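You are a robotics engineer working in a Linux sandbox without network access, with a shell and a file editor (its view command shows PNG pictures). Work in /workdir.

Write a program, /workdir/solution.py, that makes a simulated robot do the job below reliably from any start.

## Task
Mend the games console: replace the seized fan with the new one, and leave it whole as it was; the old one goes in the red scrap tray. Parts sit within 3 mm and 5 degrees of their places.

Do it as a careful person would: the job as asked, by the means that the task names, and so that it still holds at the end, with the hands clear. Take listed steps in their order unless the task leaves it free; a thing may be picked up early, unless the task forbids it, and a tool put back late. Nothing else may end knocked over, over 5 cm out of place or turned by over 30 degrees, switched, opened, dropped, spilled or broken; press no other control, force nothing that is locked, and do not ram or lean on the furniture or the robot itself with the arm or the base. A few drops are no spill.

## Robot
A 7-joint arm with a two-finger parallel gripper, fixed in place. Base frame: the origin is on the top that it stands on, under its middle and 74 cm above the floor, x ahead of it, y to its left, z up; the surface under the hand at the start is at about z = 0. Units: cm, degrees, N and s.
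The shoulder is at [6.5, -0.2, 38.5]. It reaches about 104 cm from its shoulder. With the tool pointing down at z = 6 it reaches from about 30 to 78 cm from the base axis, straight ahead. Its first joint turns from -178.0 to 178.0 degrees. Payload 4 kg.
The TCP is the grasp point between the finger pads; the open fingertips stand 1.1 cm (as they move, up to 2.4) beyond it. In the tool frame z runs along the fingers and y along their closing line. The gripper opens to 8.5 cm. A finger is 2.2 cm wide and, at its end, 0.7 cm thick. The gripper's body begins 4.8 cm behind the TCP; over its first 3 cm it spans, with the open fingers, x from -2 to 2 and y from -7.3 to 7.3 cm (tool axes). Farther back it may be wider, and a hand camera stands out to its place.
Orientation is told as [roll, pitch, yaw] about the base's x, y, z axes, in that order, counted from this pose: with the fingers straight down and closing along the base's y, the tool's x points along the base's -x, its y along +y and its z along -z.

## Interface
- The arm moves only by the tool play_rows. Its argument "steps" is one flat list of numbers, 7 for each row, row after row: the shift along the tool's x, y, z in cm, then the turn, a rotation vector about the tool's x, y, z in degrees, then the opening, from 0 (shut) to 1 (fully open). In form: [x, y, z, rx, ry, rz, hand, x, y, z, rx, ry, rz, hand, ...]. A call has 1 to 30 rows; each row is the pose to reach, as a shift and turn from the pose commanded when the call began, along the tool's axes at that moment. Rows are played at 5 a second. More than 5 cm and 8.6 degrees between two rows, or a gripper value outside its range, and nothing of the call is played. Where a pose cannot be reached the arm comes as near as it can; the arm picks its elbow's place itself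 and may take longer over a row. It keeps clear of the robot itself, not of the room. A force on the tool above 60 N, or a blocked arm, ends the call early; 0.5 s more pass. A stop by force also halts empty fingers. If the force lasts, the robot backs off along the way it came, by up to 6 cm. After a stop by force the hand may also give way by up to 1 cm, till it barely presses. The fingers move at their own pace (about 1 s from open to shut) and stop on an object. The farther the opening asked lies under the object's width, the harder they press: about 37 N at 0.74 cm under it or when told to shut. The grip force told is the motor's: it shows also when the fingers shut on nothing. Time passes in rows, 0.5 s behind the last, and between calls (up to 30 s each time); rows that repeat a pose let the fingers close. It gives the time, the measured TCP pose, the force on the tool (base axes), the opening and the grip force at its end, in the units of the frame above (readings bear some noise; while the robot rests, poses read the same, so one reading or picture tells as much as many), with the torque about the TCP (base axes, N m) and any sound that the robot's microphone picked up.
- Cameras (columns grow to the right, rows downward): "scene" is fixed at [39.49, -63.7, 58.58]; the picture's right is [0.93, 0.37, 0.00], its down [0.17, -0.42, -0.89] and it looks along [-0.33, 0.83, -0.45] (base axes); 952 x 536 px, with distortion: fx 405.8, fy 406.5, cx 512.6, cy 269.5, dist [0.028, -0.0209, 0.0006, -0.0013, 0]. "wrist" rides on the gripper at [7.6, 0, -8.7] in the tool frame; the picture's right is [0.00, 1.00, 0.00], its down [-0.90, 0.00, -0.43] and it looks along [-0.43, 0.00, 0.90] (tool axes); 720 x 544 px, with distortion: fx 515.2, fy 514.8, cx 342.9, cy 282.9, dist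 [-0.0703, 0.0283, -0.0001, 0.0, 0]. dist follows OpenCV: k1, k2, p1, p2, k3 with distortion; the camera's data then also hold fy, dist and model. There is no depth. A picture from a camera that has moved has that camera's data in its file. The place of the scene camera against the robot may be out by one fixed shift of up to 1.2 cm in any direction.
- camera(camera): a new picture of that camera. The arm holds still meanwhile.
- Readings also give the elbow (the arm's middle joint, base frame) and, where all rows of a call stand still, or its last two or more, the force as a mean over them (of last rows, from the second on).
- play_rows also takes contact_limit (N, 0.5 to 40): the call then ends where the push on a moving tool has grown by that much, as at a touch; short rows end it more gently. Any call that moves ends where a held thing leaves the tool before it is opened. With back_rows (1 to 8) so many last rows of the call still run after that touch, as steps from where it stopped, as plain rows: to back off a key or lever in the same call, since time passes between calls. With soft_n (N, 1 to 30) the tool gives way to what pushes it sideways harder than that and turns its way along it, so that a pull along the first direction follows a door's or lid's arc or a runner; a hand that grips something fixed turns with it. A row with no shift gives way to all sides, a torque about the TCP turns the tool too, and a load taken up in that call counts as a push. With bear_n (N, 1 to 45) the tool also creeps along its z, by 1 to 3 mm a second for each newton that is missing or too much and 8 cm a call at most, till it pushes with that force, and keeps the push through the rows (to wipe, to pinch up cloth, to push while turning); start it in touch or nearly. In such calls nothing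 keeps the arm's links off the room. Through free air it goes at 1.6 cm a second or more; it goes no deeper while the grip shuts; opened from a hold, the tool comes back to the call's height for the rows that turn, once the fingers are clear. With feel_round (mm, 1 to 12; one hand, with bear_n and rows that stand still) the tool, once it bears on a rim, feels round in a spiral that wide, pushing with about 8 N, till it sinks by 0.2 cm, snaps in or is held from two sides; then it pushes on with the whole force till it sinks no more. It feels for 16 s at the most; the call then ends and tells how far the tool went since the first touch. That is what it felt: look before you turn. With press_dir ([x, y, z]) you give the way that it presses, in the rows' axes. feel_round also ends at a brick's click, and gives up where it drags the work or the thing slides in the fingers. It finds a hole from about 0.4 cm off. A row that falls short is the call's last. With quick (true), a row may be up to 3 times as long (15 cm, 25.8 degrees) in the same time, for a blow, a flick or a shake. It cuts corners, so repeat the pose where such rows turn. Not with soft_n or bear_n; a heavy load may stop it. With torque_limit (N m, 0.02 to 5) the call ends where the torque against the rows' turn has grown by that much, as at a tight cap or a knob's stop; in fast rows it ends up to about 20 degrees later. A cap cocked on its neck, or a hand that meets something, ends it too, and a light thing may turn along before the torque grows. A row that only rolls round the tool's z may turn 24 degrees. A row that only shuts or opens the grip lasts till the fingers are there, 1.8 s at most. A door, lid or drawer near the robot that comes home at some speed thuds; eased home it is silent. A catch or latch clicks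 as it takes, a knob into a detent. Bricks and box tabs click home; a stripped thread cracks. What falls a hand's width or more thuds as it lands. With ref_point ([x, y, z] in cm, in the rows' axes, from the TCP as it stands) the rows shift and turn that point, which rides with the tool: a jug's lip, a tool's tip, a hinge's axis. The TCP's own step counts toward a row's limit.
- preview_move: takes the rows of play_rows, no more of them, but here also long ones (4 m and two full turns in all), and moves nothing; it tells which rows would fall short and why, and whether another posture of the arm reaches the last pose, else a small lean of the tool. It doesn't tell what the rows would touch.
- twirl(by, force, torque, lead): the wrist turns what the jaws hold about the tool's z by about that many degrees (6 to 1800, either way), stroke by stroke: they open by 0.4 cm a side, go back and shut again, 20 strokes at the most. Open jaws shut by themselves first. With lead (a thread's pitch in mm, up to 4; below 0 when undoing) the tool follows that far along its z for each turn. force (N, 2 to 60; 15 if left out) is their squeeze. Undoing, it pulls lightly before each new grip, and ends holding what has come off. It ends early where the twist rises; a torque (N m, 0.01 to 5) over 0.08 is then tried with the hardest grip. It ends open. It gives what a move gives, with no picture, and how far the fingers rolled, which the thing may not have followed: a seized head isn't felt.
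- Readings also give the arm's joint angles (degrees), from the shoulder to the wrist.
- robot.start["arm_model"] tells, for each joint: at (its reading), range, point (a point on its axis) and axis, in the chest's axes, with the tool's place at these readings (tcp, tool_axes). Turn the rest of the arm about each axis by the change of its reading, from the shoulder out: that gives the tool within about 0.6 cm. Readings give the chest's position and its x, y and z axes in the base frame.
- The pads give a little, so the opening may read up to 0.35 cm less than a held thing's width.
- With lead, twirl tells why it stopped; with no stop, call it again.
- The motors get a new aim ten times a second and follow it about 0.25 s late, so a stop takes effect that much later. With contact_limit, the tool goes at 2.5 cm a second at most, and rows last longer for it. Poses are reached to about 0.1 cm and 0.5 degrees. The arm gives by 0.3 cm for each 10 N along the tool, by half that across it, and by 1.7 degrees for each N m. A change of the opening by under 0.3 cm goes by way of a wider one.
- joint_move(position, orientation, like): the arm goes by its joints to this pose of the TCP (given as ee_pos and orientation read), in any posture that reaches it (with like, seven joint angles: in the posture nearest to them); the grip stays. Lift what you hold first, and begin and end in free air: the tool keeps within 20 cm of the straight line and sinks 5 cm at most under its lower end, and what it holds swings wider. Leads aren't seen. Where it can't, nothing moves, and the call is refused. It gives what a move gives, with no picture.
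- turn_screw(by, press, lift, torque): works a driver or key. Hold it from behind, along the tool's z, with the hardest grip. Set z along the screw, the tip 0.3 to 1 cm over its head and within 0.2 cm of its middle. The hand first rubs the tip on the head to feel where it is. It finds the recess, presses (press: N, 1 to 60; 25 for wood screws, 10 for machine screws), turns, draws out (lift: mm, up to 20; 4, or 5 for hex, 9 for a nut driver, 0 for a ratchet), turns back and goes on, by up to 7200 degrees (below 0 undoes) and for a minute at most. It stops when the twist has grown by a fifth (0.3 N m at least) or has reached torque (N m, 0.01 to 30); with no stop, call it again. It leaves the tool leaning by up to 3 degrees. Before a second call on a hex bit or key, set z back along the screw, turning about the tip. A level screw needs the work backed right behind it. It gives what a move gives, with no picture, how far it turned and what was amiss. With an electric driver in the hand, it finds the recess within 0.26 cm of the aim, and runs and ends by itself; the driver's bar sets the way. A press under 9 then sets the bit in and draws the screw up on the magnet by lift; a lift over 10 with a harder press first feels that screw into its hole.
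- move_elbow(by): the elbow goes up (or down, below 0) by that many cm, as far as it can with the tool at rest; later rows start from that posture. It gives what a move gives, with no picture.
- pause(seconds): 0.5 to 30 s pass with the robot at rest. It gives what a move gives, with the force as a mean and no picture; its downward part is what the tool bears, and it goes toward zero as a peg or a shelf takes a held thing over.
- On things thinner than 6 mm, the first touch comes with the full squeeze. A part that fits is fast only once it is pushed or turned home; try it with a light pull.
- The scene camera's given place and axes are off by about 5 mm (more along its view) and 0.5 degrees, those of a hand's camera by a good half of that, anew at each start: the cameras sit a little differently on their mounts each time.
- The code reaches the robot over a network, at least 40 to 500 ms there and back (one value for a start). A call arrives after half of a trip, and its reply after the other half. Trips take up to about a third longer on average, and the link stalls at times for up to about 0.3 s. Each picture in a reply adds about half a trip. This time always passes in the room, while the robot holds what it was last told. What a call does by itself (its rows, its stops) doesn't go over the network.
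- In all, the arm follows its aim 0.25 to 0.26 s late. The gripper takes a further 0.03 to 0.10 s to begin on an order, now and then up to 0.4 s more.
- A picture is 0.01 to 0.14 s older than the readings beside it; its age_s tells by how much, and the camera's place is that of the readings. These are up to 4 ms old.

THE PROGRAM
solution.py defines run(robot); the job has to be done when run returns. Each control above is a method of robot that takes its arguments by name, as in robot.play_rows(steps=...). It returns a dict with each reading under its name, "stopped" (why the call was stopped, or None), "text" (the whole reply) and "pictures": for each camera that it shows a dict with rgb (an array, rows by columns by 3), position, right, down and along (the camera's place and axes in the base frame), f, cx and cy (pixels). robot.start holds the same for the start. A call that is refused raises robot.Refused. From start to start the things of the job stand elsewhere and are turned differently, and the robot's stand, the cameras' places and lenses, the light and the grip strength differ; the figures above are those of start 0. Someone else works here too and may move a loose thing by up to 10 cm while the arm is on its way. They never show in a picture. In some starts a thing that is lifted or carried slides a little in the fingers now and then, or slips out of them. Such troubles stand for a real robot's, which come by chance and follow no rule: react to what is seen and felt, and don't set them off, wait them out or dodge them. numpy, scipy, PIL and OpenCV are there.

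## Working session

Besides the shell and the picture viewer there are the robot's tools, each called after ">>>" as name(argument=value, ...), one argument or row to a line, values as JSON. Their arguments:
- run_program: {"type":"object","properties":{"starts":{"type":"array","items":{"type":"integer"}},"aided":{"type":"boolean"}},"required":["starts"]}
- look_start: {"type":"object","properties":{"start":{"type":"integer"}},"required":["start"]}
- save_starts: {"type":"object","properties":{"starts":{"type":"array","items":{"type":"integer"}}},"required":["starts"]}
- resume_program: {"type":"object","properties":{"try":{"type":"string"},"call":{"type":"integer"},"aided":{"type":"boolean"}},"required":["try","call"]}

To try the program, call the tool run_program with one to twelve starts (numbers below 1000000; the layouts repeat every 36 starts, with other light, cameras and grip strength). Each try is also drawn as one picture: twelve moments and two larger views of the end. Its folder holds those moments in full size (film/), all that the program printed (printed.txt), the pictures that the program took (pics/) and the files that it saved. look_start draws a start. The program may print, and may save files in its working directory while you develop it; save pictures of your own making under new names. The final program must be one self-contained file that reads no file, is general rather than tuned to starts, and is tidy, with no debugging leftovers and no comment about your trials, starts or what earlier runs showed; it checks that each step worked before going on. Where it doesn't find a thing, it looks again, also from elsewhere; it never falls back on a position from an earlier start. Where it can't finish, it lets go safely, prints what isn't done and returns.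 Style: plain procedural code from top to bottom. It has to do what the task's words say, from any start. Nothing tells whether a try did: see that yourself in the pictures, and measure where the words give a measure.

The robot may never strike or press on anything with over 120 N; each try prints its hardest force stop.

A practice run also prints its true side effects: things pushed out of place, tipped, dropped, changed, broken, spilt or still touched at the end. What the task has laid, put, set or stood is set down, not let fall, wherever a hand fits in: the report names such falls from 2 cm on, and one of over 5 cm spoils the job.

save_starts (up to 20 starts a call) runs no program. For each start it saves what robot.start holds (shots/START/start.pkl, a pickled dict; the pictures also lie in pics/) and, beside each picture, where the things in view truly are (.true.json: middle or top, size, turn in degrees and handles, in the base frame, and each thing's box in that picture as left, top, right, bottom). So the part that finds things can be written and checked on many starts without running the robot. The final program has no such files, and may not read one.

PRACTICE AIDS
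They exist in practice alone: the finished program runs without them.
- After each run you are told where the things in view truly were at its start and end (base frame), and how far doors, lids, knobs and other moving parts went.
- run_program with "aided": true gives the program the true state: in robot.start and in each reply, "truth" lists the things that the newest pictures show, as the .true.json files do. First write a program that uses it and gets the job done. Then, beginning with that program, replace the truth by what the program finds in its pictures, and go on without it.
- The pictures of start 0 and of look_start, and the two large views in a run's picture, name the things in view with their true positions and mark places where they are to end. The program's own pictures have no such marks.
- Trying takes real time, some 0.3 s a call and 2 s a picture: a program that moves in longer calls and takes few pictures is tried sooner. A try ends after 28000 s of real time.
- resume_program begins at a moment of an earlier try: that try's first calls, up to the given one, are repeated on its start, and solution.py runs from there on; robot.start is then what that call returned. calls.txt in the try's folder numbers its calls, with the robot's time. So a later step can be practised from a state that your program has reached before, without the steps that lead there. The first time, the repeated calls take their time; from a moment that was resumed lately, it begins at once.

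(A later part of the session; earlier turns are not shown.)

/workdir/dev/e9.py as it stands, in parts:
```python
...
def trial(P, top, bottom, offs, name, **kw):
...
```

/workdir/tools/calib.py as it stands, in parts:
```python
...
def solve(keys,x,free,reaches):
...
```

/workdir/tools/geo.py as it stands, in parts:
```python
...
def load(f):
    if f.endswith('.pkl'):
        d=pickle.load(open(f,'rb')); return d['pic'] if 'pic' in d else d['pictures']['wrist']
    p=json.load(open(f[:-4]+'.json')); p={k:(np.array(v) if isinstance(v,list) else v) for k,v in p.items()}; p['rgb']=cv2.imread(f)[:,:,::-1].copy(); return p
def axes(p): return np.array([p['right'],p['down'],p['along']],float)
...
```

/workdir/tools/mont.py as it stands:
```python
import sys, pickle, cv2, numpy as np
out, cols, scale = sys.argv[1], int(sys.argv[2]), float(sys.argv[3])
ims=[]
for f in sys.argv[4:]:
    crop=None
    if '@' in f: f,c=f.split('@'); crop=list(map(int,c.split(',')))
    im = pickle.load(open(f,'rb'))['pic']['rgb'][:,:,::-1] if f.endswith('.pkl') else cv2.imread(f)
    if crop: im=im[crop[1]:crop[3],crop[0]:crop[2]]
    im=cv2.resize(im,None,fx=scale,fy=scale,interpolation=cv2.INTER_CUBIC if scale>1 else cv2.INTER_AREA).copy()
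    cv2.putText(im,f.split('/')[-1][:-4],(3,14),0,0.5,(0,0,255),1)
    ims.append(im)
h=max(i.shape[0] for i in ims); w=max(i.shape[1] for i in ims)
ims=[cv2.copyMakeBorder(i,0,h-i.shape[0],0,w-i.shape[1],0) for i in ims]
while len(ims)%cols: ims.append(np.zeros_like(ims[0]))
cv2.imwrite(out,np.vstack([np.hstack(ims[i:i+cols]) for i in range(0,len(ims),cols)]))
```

View /workdir/view/m.png

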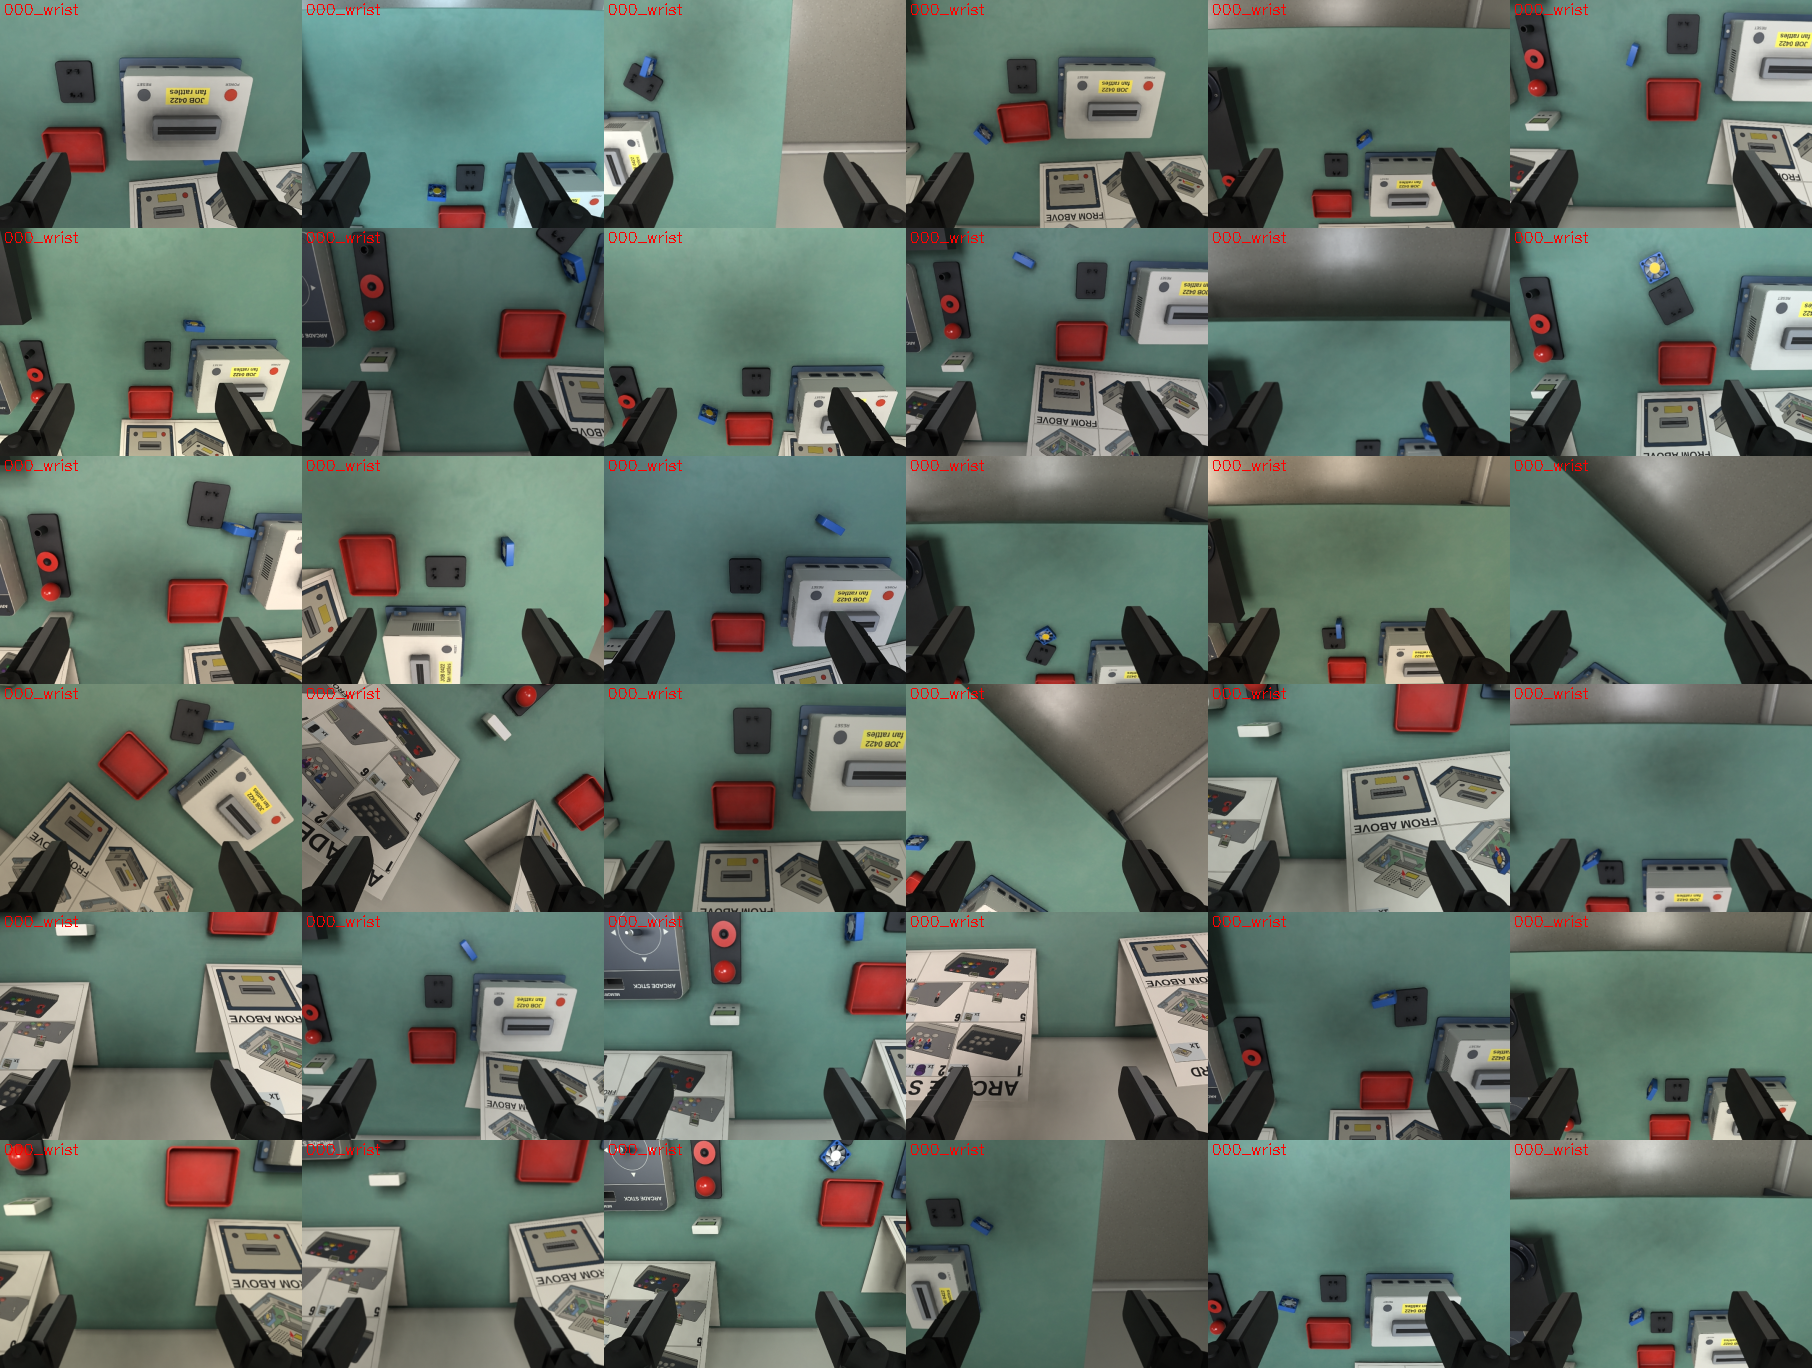

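```bash
cd /workdir; cat tools/hand.py; python - <<'E'
import pickle, numpy as np
for s in range(0,36,3):
    d=pickle.load(open(f'shots/{s}/start.pkl','rb'))
    w=d['pictures']['wrist']
    print(s,d['chest position'],d['arm_model']['point'][0],d['joint angles'],w['f'],w['cx'],w['cy'],w['dist'])
E
cat dev/e9.py; tail -40 runs/018_start1/printed.txt | cut -c1-260
```

```text
import sys,pickle,itertools; sys.path.insert(0,'/workdir/tools')
from geo import *
from scipy.spatial.transform import Rotation as Rot
R0=np.diag([-1.,1,-1])
def boxes(w):
    tip=np.interp(w,[0,1.7,3.4,4,5.5,6,8.5],[2.4,2.4,2.3,2.25,2.0,1.9,1.1]); h=w/2
    B=[]
    for s in (-1,1):
        B+=[(-1.1,1.1,s*h,s*(h+0.75),tip-3.75,tip),(-1.1,1.1,s*h,s*(h+1.5),tip-3.75,tip-1.6),(-1.4,1.4,s*h,s*(h+2.6),tip-6.2,tip-3.75),(-2,2,0,s*(h*0.55+5.0),-9,tip-5.4)]
    B+=[(-3.8,3.8,-4.3,4.3,-13,-6.5),(-4.7,4.7,-4.7,4.7,-24,-12),(6,10.4,-1.7,1.7,-12.3,-8),(-6.5,-3.5,-2.2,2.2,-13,-8.5),(3,8.5,-4.8,4.8,-18,-13.5)]
    return B
def draw(im,p,T,w,sc):
    for b in boxes(w):
        c=np.array(list(itertools.product(b[0:2],b[2:4],b[4:6])))
        X=c@T[1].T+T[0]
        if ((X-p['position'])@p['along']).min()<2.5: continue
        q=project(p,X)*sc
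        for i in range(8):
            for k in (1,2,4):
                if not i&k: cv2.line(im,tuple(q[i].round().astype(int)),tuple(q[i|k].round().astype(int)),(0,0,255),1)
ims=[]
for s in (28,17,21,34):
    d=pickle.load(open(f'shots/{s}/start.pkl','rb')); p=d['pictures']['scene']
    T=(np.array(d['ee_pos']),R0); im=(255*(p['rgb'][:,:,::-1]/255.)**0.6).astype(np.uint8); im=cv2.resize(im,None,fx=1.2,fy=1.2); draw(im,p,T,8.5,1.2)
    c=(project(p,T[0]+[0,0,8])*1.2).astype(int); x0=max(0,c[0]-230); y0=min(max(0,c[1]-240),im.shape[0]-480); ims.append(im[y0:y0+480,x0:x0+460])
top=np.hstack(ims)
ims=[]
for f,w in (('runs/005_start1/f0.pkl',0),('runs/009_start1/g2.pkl',4.0),('runs/009_start1/h0.pkl',8.5)):
    p=load(f); A=axes(p); M=np.array([[0,1,0],[-.9028,0,-.43],[-.43,0,.9028]]); R=A.T@M; t=p['position']-R@[7.62,0,-8.67]
    im=(255*(p['rgb'][:,:,::-1]/255.)**0.5).astype(np.uint8); draw(im,p,(t,R),w,1); ims.append(cv2.resize(im,(613,463),interpolation=cv2.INTER_AREA))
b=np.hstack(ims); cv2.imwrite('view/m.png',np.vstack([top[:,:1839],b]))
0 [-0.0, -0.0, 38.47] [6.0, 0.0, -12.83] [73.4, 36.9, -9.7, 80.6, 6.5, 63.1, 95.9] 515.2 342.9 282.9 [-0.0703  0.0283 -0.0001  0.      0.    ]
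3 [0.0, -0.01, 38.46] [6.0, 0.0, -12.83] [74.7, 23.9, -6.9, 84.4, 2.9, 71.8, 98.0] 515.2 342.9 282.9 [-0.0703  0.0283 -0.0001  0.      0.    ]
6 [-0.01, -0.01, 38.47] [6.0, 0.0, -12.83] [84.0, 18.7, -4.3, 93.5, 1.5, 67.8, 91.4] 515.2 342.9 282.9 [-0.0703  0.0283 -0.0001  0.      0.    ]
9 [-0.0, -0.0, 38.49] [6.0, 0.0, -12.83] [66.2, 14.3, -4.6, 97.5, 1.2, 68.2, 108.9] 515.2 342.9 282.9 [-0.0703  0.0283 -0.0001  0.      0.    ]
12 [-0.01, 0.01, 38.49] [6.0, 0.0, -12.83] [63.3, 22.0, -7.0, 101.8, 3.1, 56.3, 108.5] 515.2 342.9 282.9 [-0.0703  0.0283 -0.0001  0.      0.    ]
15 [0.0, 0.01, 38.48] [6.0, 0.0, -12.83] [92.8, 27.1, -30.2, 88.8, 14.3, 68.0, 54.3] 515.2 342.9 282.9 [-0.0703  0.0283 -0.0001  0.      0.    ]
18 [-0.0, 0.02, 38.47] [6.0, 0.0, -12.83] [-25.2, 38.3, -60.4, 84.6, 33.7, 76.6, 142.3] 515.2 342.9 282.9 [-0.0703  0.0283 -0.0001  0.      0.    ]
21 [0.01, -0.01, 38.48] [6.0, 0.0, -12.83] [60.5, 30.5, -7.0, 82.0, 3.8, 67.6, 112.0] 515.2 342.9 282.9 [-0.0703  0.0283 -0.0001  0.      0.    ]
24 [0.0, 0.01, 38.48] [6.0, 0.0, -12.83] [-5.5, 30.0, -42.5, 91.0, 21.5, 67.4, 138.4] 515.2 342.9 282.9 [-0.0703  0.0283 -0.0001  0.      0.    ]
27 [-0.01, -0.01, 38.47] [6.0, 0.0, -12.83] [13.9, 28.7, -25.8, 77.6, 12.4, 76.5, 140.2] 515.2 342.9 282.9 [-0.0703  0.0283 -0.0001  0.      0.    ]
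30 [0.01, 0.01, 38.47] [6.0, 0.0, -12.83] [37.7, 32.3, -11.0, 85.7, 6.6, 62.6, 130.0] 515.2 342.9 282.9 [-0.0703  0.0283 -0.0001  0.      0.    ]
33 [-0.01, 0.0, 38.48] [6.0, 0.0, -12.83] [-29.6, 24.5, -51.8, 91.8, 19.9, 73.4, 154.5] 515.2 342.9 282.9 [-0.0703  0.0283 -0.0001  0.      0.    ]
def q(*a, **k):
    import io, contextlib
    with contextlib.redirect_stdout(io.StringIO()): return go(*a, **k)
def show(tag, P, r):
    print('   ', tag, '%.2f %.2f z %.2f' % (P[1] - r['ee_pos'][1], r['ee_pos'][0] - P[0], r['ee_pos'][2]), r['orientation'], r['contact_force'], r['gripper_width'], 't', r['clock'], [l[:150] for l in r['text'].split('\n') if not l.startswith(('clock', 'ee_pos', 'orientation', 'contact_force', 'wrist_torque', 'gripper_width', 'grip_force', 'joint', 'elbow', 'chest', 'mean', 'stopped in row'))])
def trial(P, top, bottom, offs, name, **kw):
    print(kw)
    for du, dv, dy in offs:
        p = P + [dv, -du, 0]
        q([p[0], p[1], top], down(-90 + dy), hold=1)
        r = q([p[0], p[1], bottom], step=0.3, contact_limit=3)
        show(str((du, dv, dy)), P, r)
        r = st.robot.play_rows(steps=[0.0] * 7 * 12, **kw); st.p, st.R = pose_of(r)
        show('        then', P, r)
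        q([st.p[0], st.p[1], top], step=1)
        r = st.robot.camera(camera='wrist')
        t = [t for t in r['truth'] if t['name'] == name][0]
        print('         in hand', np.round(np.array(t['centre']) - st.r['ee_pos'], 2), t['yaw'], t['tilt'])
def run(robot):
    init(robot); st.hand = 0
    C = np.array([27.3, 68.0, 0])
    offs = [(-0.15, 0, 0), (0, 0.25, 0), (0.35, -0.2, 0)]
    w = robot.start['gripper_width']
    for kw in (dict(bear_n=8, soft_n=1), dict(bear_n=8, feel_round=4)):
        if w > 3.8: trial(C + [0, -6.2, 0], 8.5, 5.5, offs, 'new fan', **kw)
        elif w < 1: trial(C + [0, 0.0, 0], 9.8, 7.6, offs, 'steel shield', **kw)
        else: trial(C + [0.5, -0.0, 0], 12, 9.6, offs, 'console lid', **kw)
{'bear_n': 8, 'soft_n': 1}
    (-0.15, 0, 0) -0.18 -0.01 z 10.46 [-0.2, -0.1, -90.0] [-1.3, -1.1, 0.5] 3.4 t 215.7 []
            then -0.18 -0.02 z 10.44 [-0.1, 0.0, -90.0] [0.1, -1.4, 7.3] 3.4 t 218.8 []
         in hand [-0.52 -0.17 -4.05] -90.0 1
    (0, 0.25, 0) 0.25 0.23 z 11.02 [-0.2, -0.5, -90.0] [-0.4, 0.1, -2.2] 3.4 t 222.8 []
            then -0.08 0.42 z 10.71 [-1.8, -0.1, -89.0] [2.2, 4.4, 5.4] 3.4 t 225.9 []
         in hand [-0.6  -0.17 -4.09] -89.0 1
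    (0.35, -0.2, 0) 0.50 -0.33 z 10.94 [0.1, -0.2, -90.2] [0.5, 1.5, -1.1] 3.4 t 230.1 []
            then 0.48 -0.02 z 10.29 [0.2, -0.3, -89.7] [-0.6, -1.4, 6.7] 3.4 t 233.3 []
         in hand [-0.45 -0.13 -4.09] -90.0 0
{'bear_n': 8, 'feel_round': 4}
    (-0.15, 0, 0) -0.13 -0.02 z 10.48 [-0.1, -0.2, -89.9] [0.5, 0.0, 0.3] 3.4 t 238.6 []
            then -0.14 -0.02 z 10.34 [0.2, -0.5, -89.9] [0.1, -2.7, -2.6] 3.4 t 243.1 ['the tool went since the first touch: [0.02, 0.01, -0.1]', 'heard: snap']
         in hand [-0.54 -0.16 -4.17] -90.0 0
    (0, 0.25, 0) 0.02 0.26 z 10.90 [-0.1, -0.3, -89.9] [-0.5, -0.6, -1.1] 3.4 t 248.5 []
            then -0.15 0.00 z 10.30 [0.3, -0.4, -90.2] [-0.8, -1.4, 1.1] 3.4 t 252.8 ['the tool went since the first touch: [-0.27, 0.12, -0.52]', 'heard: snap']
         in hand [-0.49 -0.2  -4.05] -90.0 0
    (0.35, -0.2, 0) 0.26 -0.13 z 10.85 [0.1, -0.2, -90.1] [1.0, -0.4, -1.3] 3.4 t 257.5 []
            then -0.15 -0.01 z 10.33 [0.3, -0.2, -90.1] [2.0, 2.7, -3.4] 3.4 t 262.8 ['the tool went since the first touch: [0.05, 0.27, -0.47]', 'heard: snap']
         in hand [-0.48 -0.23 -4.1 ] -90.0 0
```

```bash
cd /workdir; python tools/mont.py view/m.png 3 1.6 runs/009_start1/n0.pkl@200,130,520,400 runs/009_start1/n1.pkl@200,130,520,400 runs/009_start1/n2.pkl@200,200,520,470 runs/010_start1/i1.pkl@180,230,500,500 runs/010_start1/i3.pkl@180,230,500,500 runs/010_start1/i4.pkl@180,130,500,400 runs/009_start1/g2.pkl@180,230,500,500 runs/009_start1/g3.pkl@180,230,500,500 runs/009_start1/g4.pkl@180,130,500,400
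```

```text
(no output)
```

View /workdir/view/m.png

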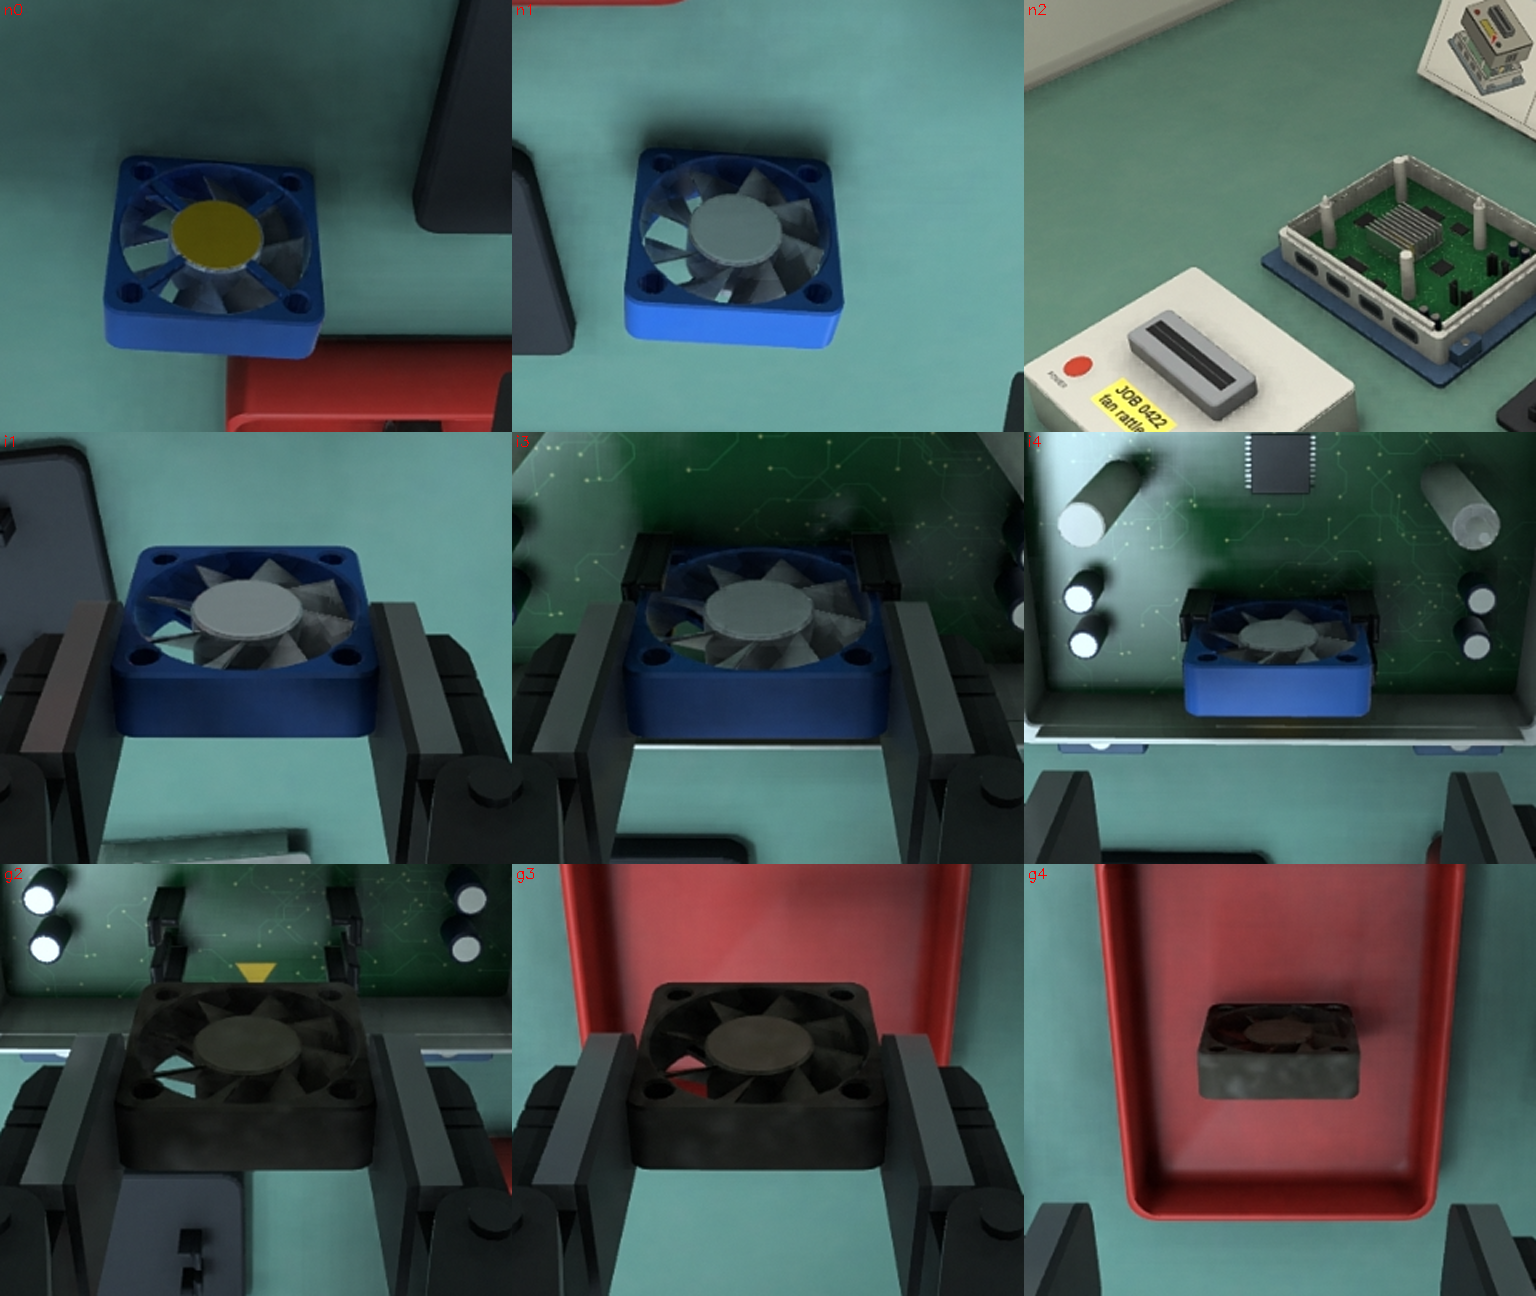

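```bash
mkdir -p /workdir/src && cd /workdir/src && cat > a_base.py <<'E'
"""Replace the seized fan of the games console.

Lengths are in cm and angles in degrees; poses are 4 x 4 matrices. The console's frame lies on the
bench under the middle of the lid, with x towards the vent and y towards the back. A fan's x axis
points out of its sticker. Everything is found and lined up with the wrist camera.
"""
from itertools import product
from types import SimpleNamespace

import cv2
import numpy as np
from numpy.linalg import inv, norm
from scipy.spatial.transform import Rotation

now = SimpleNamespace()


class Setback(Exception):
    """A step did not come off."""


# ---------------------------------------------------------------- geometry

def shift(x=0.0, y=0.0, z=0.0):
    pose = np.eye(4)
    pose[:3, 3] = x, y, z
    return pose


def turn(x=0.0, y=0.0, z=0.0):
    pose = np.eye(4)
    pose[:3, :3] = Rotation.from_rotvec([x, y, z], degrees=True).as_matrix()
    return pose


def nudge(change):
    return shift(*change[:3]) @ turn(*change[3:])


def difference(start, end):
    """The shift and rotation vector that lead from one pose to another, in the first one's axes."""
    step = inv(start) @ end
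    return np.r_[step[:3, 3], Rotation.from_matrix(step[:3, :3]).as_rotvec(degrees=True)]


def near(first, second, distance, angle):
    change = difference(first, second)
    return norm(change[:3]) < distance and norm(change[3:]) < angle


def placed(pose, points):
    return np.asarray(points) @ pose[:3, :3].T + pose[:3, 3]


def heading(pose):
    return np.degrees(np.arctan2(pose[1, 0], pose[0, 0]))


def corners(xs, ys, zs):
    return np.array(list(product(xs, ys, zs)), float)


def filled(boxes, pitch=0.6):
    """Points that fill the given boxes, each given by its x, y and z range."""
    return np.vstack([corners(*(np.linspace(a, b, int(abs(b - a) / pitch) + 2) for a, b in box)) for box in boxes])


def rectangle(x, y, z, length, width):
    return corners((x - length / 2, x + length / 2), (y - width / 2, y + width / 2), (z,))


def disc(x, y, z, radius, sides=16):
    angles = np.arange(sides) * 2 * np.pi / sides
    return np.c_[x + radius * np.cos(angles), y + radius * np.sin(angles), np.full(sides, z)]


# ---------------------------------------------------------------- the parts and the hand

DARK, LIGHT = (-.33, -.34, -.33), (.33, .34, .33)
YELLOW, RED, BLUE = (.5, .5, -1), (1, -.5, -.5), (-.5, -.5, 1)

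# An outline is a convex set of points, the colour in which its inside exceeds its surround, and
# the widest search (pixels) in which it is not mistaken for a neighbour.
LID_OUTLINES = [(rectangle(0, -4, 7.7, 6, 2.4), YELLOW, 99), (disc(-6, -4.2, 7.75, 0.9), RED, 99),
                (disc(6, -4.2, 7.75, 0.9), DARK, 99), (rectangle(0, 0.5, 9.32, 8.2, 1.2), DARK, 99),
                (rectangle(0, 0, 7.6, 17.6, 13.6), LIGHT, 99)]
SHIELD_OUTLINES = [(rectangle(-0.4, -2.9, 5.5, 3.8, 2), YELLOW, 99), (rectangle(0.05, 0, 5.5, 14.5, 9.6), LIGHT, 99)]
SHIELD_OUTLINES += [(disc(x, y, 5.5, 0.17, 6), DARK, 4) for x in (-4.8, -4, -3.2, 2, 2.8, 3.6, 4.4, 5.2, 6)
                    for y in np.arange(-2.4, 2.5, 0.8)]
FAN_SHAPE = np.vstack([disc(y, z, x, 0.35)[:, [2, 0, 1]] for x, y, z in corners((-.6, .6), (-1.65, 1.65), (-1.65, 1.65))])

SHOULDER = np.array([6.0, 0.0, 38.5])
DOWN = turn(y=180)
CAMERA = shift(7.6, 0, -8.7) @ turn(y=-25.5) @ turn(z=90)
HAND_BODY = [((-3.8, 3.8), (-4.3, 4.3), (-13, -6.5)), ((-4.7, 4.7), (-4.7, 4.7), (-32, -12)),
             ((6, 10.4), (-1.7, 1.7), (-12.3, -8)), ((-6.5, -3.5), (-2.2, 2.2), (-13, -8.5)),
             ((3, 8.5), (-4.8, 4.8), (-18, -13.5))]


def finger_boxes(width):
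    half, tip = width / 2, np.interp(width, (0, 3.4, 5.5, 8.5), (2.4, 2.3, 2.0, 1.1))
    boxes = [(1.1, half, half + 0.75, tip - 3.75, tip), (1.1, half, half + 1.5, tip - 3.75, tip - 0.8),
             (1.4, half, half + 2.7, tip - 6.2, tip - 3.6), (2.0, 0, 0.55 * half + 5, -9, tip - 4.8)]
    return [((-x, x), (side * a, side * b), (back, front)) for side in (-1, 1) for x, a, b, back, front in boxes]


def hand_points(width):
    return np.vstack([filled(finger_boxes(width)), filled(HAND_BODY, 2.0)])


# ---------------------------------------------------------------- moving the arm

def hand():
    pose = shift(*now.reading['ee_pos'])
    pose[:3, :3] = Rotation.from_euler('xyz', now.reading['orientation'], degrees=True).as_matrix()
    return pose @ DOWN


def polar(pose):
    """A hand pose as bearing, radius and height about the arm's foot, two leans, and the spin of the wrist."""
    x, y = pose[:2, 3] - SHOULDER[:2]
    bearing = np.degrees(np.arctan2(y, x))
    angles = Rotation.from_matrix((turn(z=-bearing) @ pose @ turn(x=180))[:3, :3]).as_euler('XYZ', degrees=True)
    return np.array([bearing, np.hypot(x, y), pose[2, 3], angles[0], -angles[1], angles[2]])


def from_polar(bearing, radius, height, sideways, outward, spin):
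    return (shift(*SHOULDER[:2]) @ turn(z=bearing) @ shift(radius, 0, height) @ turn(x=sideways) @ turn(y=-outward)
            @ turn(z=spin) @ turn(x=180))


def stretch(pose):
    """How far the wrist is from the shoulder."""
    return norm(placed(pose, (0, 0, -30.95)) - SHOULDER)


def reachable(pose):
    return 27 < stretch(pose) < 72.3 and abs(polar(pose)[5]) < 142


def play(path, **options):
    """Take the hand through the poses. Tells whether it went all the way without being stopped."""
    for first in range(0, len(path), 20):
        start = hand()
        rows = [np.r_[difference(start, pose), now.opening / 8.5] for pose in path[first:first + 20]]
        now.reading = now.robot.play_rows(steps=np.ravel(rows).tolist(), **options)
        now.sounds += now.reading['text']
        if now.held and now.reading['gripper_width'] < now.held.width / 2:
            name, now.held = now.held.name, None
            raise Setback(f'the {name} slipped out of the fingers')
        if now.reading['stopped']:
            return False
    return True


def line(start, end, step):
    change = difference(start, end)
    count = int(max(norm(change[:3]) / step, norm(change[3:]) / 7.5)) + 1
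    return [start @ nudge(change * (k + 1) / count) for k in range(count)]


def move(goal, step=2.0, **options):
    return play(line(hand(), goal, step), **options)


def set_fingers(opening):
    now.opening = opening
    play([hand()] * 2)

E
cat > b_vision.py <<'E'

# ---------------------------------------------------------------- pictures

def view_of(picture, width):
    view = SimpleNamespace(lens=picture, image=picture['rgb'].astype(np.float32), told=shift(*picture['position']))
    view.told[:3, :3] = Rotation.from_matrix(np.c_[picture['right'], picture['down'], picture['along']]).as_matrix()
    view.hand = view.told @ inv(CAMERA)
    covered = np.zeros(view.image.shape[:2], np.uint8)
    for box in finger_boxes(width):
        cv2.fillConvexPoly(covered, cv2.convexHull(project(view, placed(view.hand, corners(*box))).astype(np.int32)), 1)
    view.clear = 1 - cv2.dilate(covered, np.ones((7, 7), np.uint8))
    return view


def look():
    return view_of(now.robot.camera(camera='wrist')['pictures']['wrist'], now.reading['gripper_width'])


def project(view, points, mount=None):
    lens = view.lens
    seen = placed(inv(view.told @ (now.mount if mount is None else mount)), points)
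    x, y = seen[..., 0] / np.maximum(seen[..., 2], 0.5), seen[..., 1] / np.maximum(seen[..., 2], 0.5)
    k1, k2, p1, p2, k3 = lens['dist']
    r2 = np.minimum(x * x + y * y, 1.5)
    gain = 1 + r2 * (k1 + r2 * (k2 + r2 * k3)) + 2 * (p1 * y + p2 * x)
    return np.stack([lens['f'] * (x * gain + p2 * r2) + lens['cx'], lens['fy'] * (y * gain + p1 * r2) + lens['cy']], -1)


def rays(view, pixels):
    """The camera's place, and the directions in which it sees these pixels."""
    lens, camera = view.lens, view.told @ now.mount
    matrix = np.array([[lens['f'], 0, lens['cx']], [0, lens['fy'], lens['cy']], [0, 0, 1]])
    flat = cv2.undistortPoints(np.asarray(pixels, float).reshape(-1, 1, 2), matrix, np.asarray(lens['dist'], float))
    return camera[:3, 3], np.c_[flat[:, 0], np.ones(len(flat))] @ camera[:3, :3].T


def at_height(view, pixels, height):
    eye, directions = rays(view, pixels)
    return eye + directions * (height - eye[2]) / np.minimum(directions[:, 2:], -0.05)


def sample(image, pixels):
    """The image's values at a row or a grid of pixels; zero outside it."""
    grid = np.asarray(pixels, np.float32).reshape(-1, pixels.shape[-2], 2)
    return cv2.remap(image, grid, None, cv2.INTER_LINEAR).reshape(pixels.shape[:-1] + image.shape[2:])


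def tints(view):
    """Logarithms of red over green, blue over green and brightness, against the white of the lid."""
    red, green, blue = np.log((cv2.GaussianBlur(view.image, (0, 0), 1) + 3) / now.white).transpose(2, 0, 1)
    return red - green, blue - green, (red + green + blue) / 3


def blobs(mask, least):
    mask = cv2.morphologyEx(mask.astype(np.uint8), cv2.MORPH_CLOSE, np.ones((5, 5), np.uint8))
    found = cv2.findContours(mask, cv2.RETR_EXTERNAL, cv2.CHAIN_APPROX_NONE)[0]
    return [contour[:, 0] for contour in found if cv2.contourArea(contour) > least]


def box_around(points):
    """The level pose, length and width of the smallest rectangle round the points."""
    (x, y), (length, width), angle = cv2.minAreaRect(points[:, :2].astype(np.float32))
    return shift(x, y) @ turn(z=angle + 90 * (length < width)), max(length, width), min(length, width)


# ---------------------------------------------------------------- fitting outlines to pictures

def edges(view, pose, outlines, search):
    """Points along the outlines as this view has them, each with the nearby edge of the right colour."""
    rows = []
    for points, colour, widest in outlines:
        if search <= widest:
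            pixels = project(view, placed(pose, points))
            ring = cv2.convexHull(pixels.astype(np.float32), returnPoints=False)[:, 0]
            after = np.roll(ring, -1)
            along = pixels[after] - pixels[ring]
            lengths = norm(along, axis=1) + 1e-9
            count = int(np.clip(lengths.sum() / 5, 5, 90))
            spots = np.interp((np.arange(count) + 0.5) / count * lengths.sum(), np.r_[0, np.cumsum(lengths)],
                              np.arange(len(ring) + 1))
            side, share = spots.astype(int), spots[:, None] % 1
            rows.append(np.c_[points[ring[side]] * (1 - share) + points[after[side]] * share,
                              along[side, ::-1] * (1, -1) / lengths[side, None], np.tile(colour, (count, 1))])
    points, normals, colours = np.hsplit(np.vstack(rows), (3, 5))
    pixels = project(view, placed(pose, points))
    steps = np.arange(-search - 1.5, search + 1.6, 0.5)
    tracks = pixels[:, None] + steps[:, None] * normals[:, None]
    profiles = np.einsum('ijk,ik->ij', sample(view.image, tracks), colours)
    drops = profiles[:, :-4] - profiles[:, 4:]
    best = 1 + (drops[:, 1:-1] * (1 - 0.5 * (steps[3:-3] / search) ** 2)).argmax(1)
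    before, peak, behind = (drops[np.arange(len(best)), best + k] for k in (-1, 0, 1))
    gaps = steps[best + 2] + 0.25 * np.clip((behind - before) / np.maximum(2 * peak - before - behind, 1e-6), -2, 2)
    visible = sample(view.clear, tracks).min(1) > 0
    found = peak > 0.045 * now.white.mean()
    return SimpleNamespace(points=points[visible], normals=normals[visible], gaps=gaps[visible], found=found[visible],
                           pixels=(pixels + gaps[:, None] * normals)[visible], colours=colours[visible])


def fit(outlines, pose, views, play=(1, 1, 1, 5, 5, 5), searches=(12, 8, 5, 3, 2, 2), mount_play=None):
    """Shift and turn the pose, within about that play, till the outlines lie on the pictures' edges.

    With mount_play the camera's place on the wrist is corrected too. Returns the pose and the share of
    the outlines that the pictures bear out.
    """
    spread = np.r_[play, () if mount_play is None else mount_play]
    change, mount = np.zeros(len(spread)), now.mount

    def misses(trial):
        moved, held = pose @ nudge(trial[:6]), mount if mount_play is None else mount @ nudge(trial[6:])
        return np.concatenate([((project(view, placed(moved, e.points), held) - e.pixels) * e.normals).sum(1)[e.found]
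                               for view, e in zip(views, matches)])

    for search in searches:
        matches = [edges(view, pose @ nudge(change[:6]), outlines, search) for view in views]
        miss = misses(change)
        if len(miss) < 12:
            return pose, 0.0
        slopes = np.array([misses(change + step) - miss for step in np.eye(len(change)) * 1e-3]).T / 1e-3
        step = np.zeros(len(change))
        for scale in np.maximum(0.5, np.array([1, 0.5, 0.25, 0.25]) * search):
            weighted = slopes.T / (scale ** 2 + (miss + slopes @ step) ** 2) * min(1, 100 / len(miss))
            step = -np.linalg.solve(weighted @ slopes + np.diag(spread ** -2.0), weighted @ miss + change / spread ** 2)
        change += step
        if mount_play is not None:
            now.mount = mount @ nudge(change[6:])
    good = np.concatenate([e.found & (abs(e.gaps) < 1.2) for e in matches])
    colours = np.vstack([e.colours for e in matches])
    shares = [good[(colours == colour).all(1)].sum() / ((colours == colour).all(1).sum() + 3)
              for colour in np.unique(colours, axis=0)]
    return pose @ nudge(change[:6]), float(np.mean(shares))


def find_by_label(outlines, views):
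    """The best level match of a lid or shield, starting from each yellow patch that could be its label."""
    label = outlines[0][0]
    middle, (length, width, _) = label.mean(0), np.ptp(label, axis=0)
    best = None, 0.0
    for view in views:
        red, blue, _ = tints(view)
        for contour in blobs((blue < -0.4) & (red + blue < -0.35) & (abs(red) < 0.3), 120):
            spot, seen_length, seen_width = box_around(at_height(view, contour, middle[2]))
            eye = (view.told @ now.mount)[2, 3]
            height = eye - (eye - middle[2]) * length / seen_length
            if abs(seen_width / seen_length * length / width - 1) > 0.25 or not -4 < height < 14:
                continue
            spot = box_around(at_height(view, contour, height))[0]
            for flip in (0, 180):
                guess = shift(z=height) @ spot @ turn(z=flip) @ shift(*-middle)
                pose, share = fit(outlines, guess, [view], (2, 2, 2, 2, 2, 8), (20, 14, 10, 6, 4, 3, 2, 2))
                if share > best[1]:
                    best = pose, share
    return best

E
cat > /workdir/tools/off.py <<'E'
import sys, pickle, json, glob, numpy as np, cv2, time
np.set_printoptions(precision=2, suppress=True, linewidth=170)
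for f in sorted(glob.glob('/workdir/src/[a-y]_*.py')): exec(compile(open(f).read(), f, 'exec'))
now.mount = np.eye(4); now.white = np.array([200., 200, 200], np.float32); now.held = None
def pk(f, w=8.5):
    d = pickle.load(open(f, 'rb')); return view_of(d['pic'] if 'pic' in d else d['pictures']['wrist'], d.get('width', w))
def draw(view, pose, outlines, search=2, scale=1, im=None):
    if im is None: im = cv2.resize(view.lens['rgb'][:, :, ::-1], None, fx=scale, fy=scale, interpolation=cv2.INTER_CUBIC).copy()
    e = edges(view, pose, outlines, search); px = project(view, placed(pose, e.points))
    for p, g, f in zip(px, e.gaps, e.found):
        cv2.circle(im, tuple(((p + .5) * scale - .5).round().astype(int)), 1, (0, 255, 0) if f and abs(g) < 1.2 else (0, 0, 255), -1)
    return im
def sheet(ims, cols, out='/workdir/view/m.png', scale=1):
    ims = list(ims)
    h = max(i.shape[0] for i in ims); w = max(i.shape[1] for i in ims)
    ims = [cv2.copyMakeBorder(i, 0, h - i.shape[0], 0, w - i.shape[1], 0) for i in ims]
    while len(ims) % cols: ims.append(np.zeros_like(ims[0]))
    im = np.vstack([np.hstack(ims[i:i + cols]) for i in range(0, len(ims), cols)])
    cv2.imwrite(out, cv2.resize(im, None, fx=scale, fy=scale, interpolation=cv2.INTER_AREA))
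def six(T): return np.r_[T[:3, 3], Rotation.from_matrix(T[:3, :3]).as_euler('xyz', degrees=True)]
E
cd /workdir && cat > /tmp/t1.py <<'E'
exec(open('/workdir/tools/off.py').read())
for s in range(36):
    v=pk(f'/workdir/shots/{s}/start.pkl'); t=time.time()
    p,sh=find_by_label(LID_OUTLINES,[v])
    tr=[t for t in json.load(open(f'/workdir/shots/{s}/pics/000_wrist.true.json'))['things'] if t['name']=='console lid']
    print(s,None if p is None else six(p),'%.2f'%sh,[(t['centre'],t['yaw']) for t in tr],'%.2f'%(time.time()-t))
R='/workdir/runs/'
V=[pk(R+f'004_start1/a{i}.pkl') for i in (4,5,6,8)]+[pk(R+f'006_start1/c{i}.pkl') for i in range(6)]
T=shift(27.3,68)@turn(z=-90)
t=time.time(); p,sh=fit(LID_OUTLINES,T,V,(1,1,.1,.1,.1,5),mount_play=(.4,.4,.4,.5,.5,.5)); print(six(p),sh,difference(np.eye(4),now.mount),time.time()-t)
sheet([draw(v,p,LID_OUTLINES) for v in V[:6]],3,scale=.8)
E
python /tmp/t1.py
```

```text
0 [ 22.25  57.86  -0.1    0.22  -0.36 -89.93] 0.93 [([22.3, 58.0, 6.3], -90.0)] 0.19
1 None 0.00 [([27.3, 68.0, 6.3], -90.0)] 0.05
2 None 0.00 [([68.0, -22.3, 6.3], 180.0)] 0.03
3 [ 22.15  57.47  -0.1   -0.02  -0.54 -89.92] 0.91 [([22.3, 58.0, 6.3], -90.0)] 0.08
4 [ 22.1   58.33   0.12   0.38  -0.34 -89.96] 0.91 [([22.3, 58.0, 6.3], -90.0)] 0.08
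5 [ 21.64  62.95   0.51  -0.51  -0.15 -90.14] 0.94 [([22.3, 63.0, 6.3], -90.0)] 0.10
6 [ 27.67  63.24  -0.46   0.19   0.27 -89.95] 0.86 [([27.3, 63.0, 6.3], -90.0)] 0.09
7 None 0.00 [([27.3, 68.0, 6.3], -90.0)] 0.01
8 None 0.00 [([27.3, 68.0, 6.3], -90.0)] 0.01
9 [ 22.48  62.92  -0.16   0.34   0.21 -89.96] 0.93 [([22.3, 63.0, 6.3], -90.0)] 0.06
10 None 0.00 [([22.3, 63.0, 6.3], -90.0)] 0.01
11 None 0.00 [([22.3, 68.0, 6.3], -90.0)] 0.01
12 None 0.00 [([27.3, 68.0, 6.3], -90.0)] 0.01
13 [ 73.   -26.97  -0.31  -0.22  -0.21 179.9 ] 0.82 [([73.0, -27.3, 6.3], 180.0)] 0.06
14 [ 27.22  63.09   0.27  -0.08   0.3  -90.11] 0.90 [([27.3, 63.0, 6.3], -90.0)] 0.06
15 None 0.00 [([27.3, 63.0, 6.3], -90.0)] 0.01
16 [ 27.58  63.07  -0.39   0.86   0.67 -89.4 ] 0.83 [([27.3, 63.0, 6.3], -90.0)] 0.06
17 None 0.00 [([70.9, 32.3, 6.3], -135.0)] 0.01
18 [  64.04   25.2     0.13   -0.03    0.12 -135.06] 0.91 [([63.9, 25.2, 6.3], -135.0)] 0.06
19 None 0.00 [([70.9, 32.3, 6.3], -135.0)] 0.01
20 [ 22.64  67.96  -0.16   0.12   0.11 -89.76] 0.94 [([22.3, 68.0, 6.3], -90.0)] 0.07
21 None 0.00 [([70.9, 32.3, 6.3], -135.0)] 0.01
22 None 0.00 [([22.3, 63.0, 6.3], -90.0)] 0.01
23 [19.49 57.67  0.52  0.07  2.5  87.85] 0.45 [([27.3, 58.0, 6.3], -90.0)] 0.04
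24 None 0.00 [([27.3, 53.0, 6.3], -90.0)] 0.01
25 [ 27.3   58.03  -0.6    0.33  -0.   -90.34] 0.91 [([27.3, 58.0, 6.3], -90.0)] 0.07
26 None 0.00 [([27.3, 68.0, 6.3], -90.0)] 0.01
27 None 0.00 [([22.3, 68.0, 6.3], -90.0)] 0.01
28 None 0.00 [([22.3, 68.0, 6.3], -90.0)] 0.01
29 None 0.00 [([22.3, 68.0, 6.3], -90.0)] 0.01
30 None 0.00 [([27.3, 63.0, 6.3], -90.0)] 0.01
31 None 0.00 [([27.3, 68.0, 6.3], -90.0)] 0.01
32 None 0.00 [([22.3, 68.0, 6.3], -90.0)] 0.01
33 [  68.56  -22.65   -0.64    0.66    0.78 -179.34] 0.86 [([68.0, -22.3, 6.3], 180.0)] 0.06
34 [ 27.12  62.94  -0.13  -0.51   0.29 -89.91] 0.91 [([27.3, 63.0, 6.3], -90.0)] 0.07
35 None 0.00 [([22.3, 63.0, 6.3], -90.0)] 0.01
[ 27.38  68.01   0.06   0.03   0.03 -90.01] 0.9581967185330802 [ 0.22  0.11 -0.3   0.1   0.03 -0.1 ] 0.3197653293609619
```

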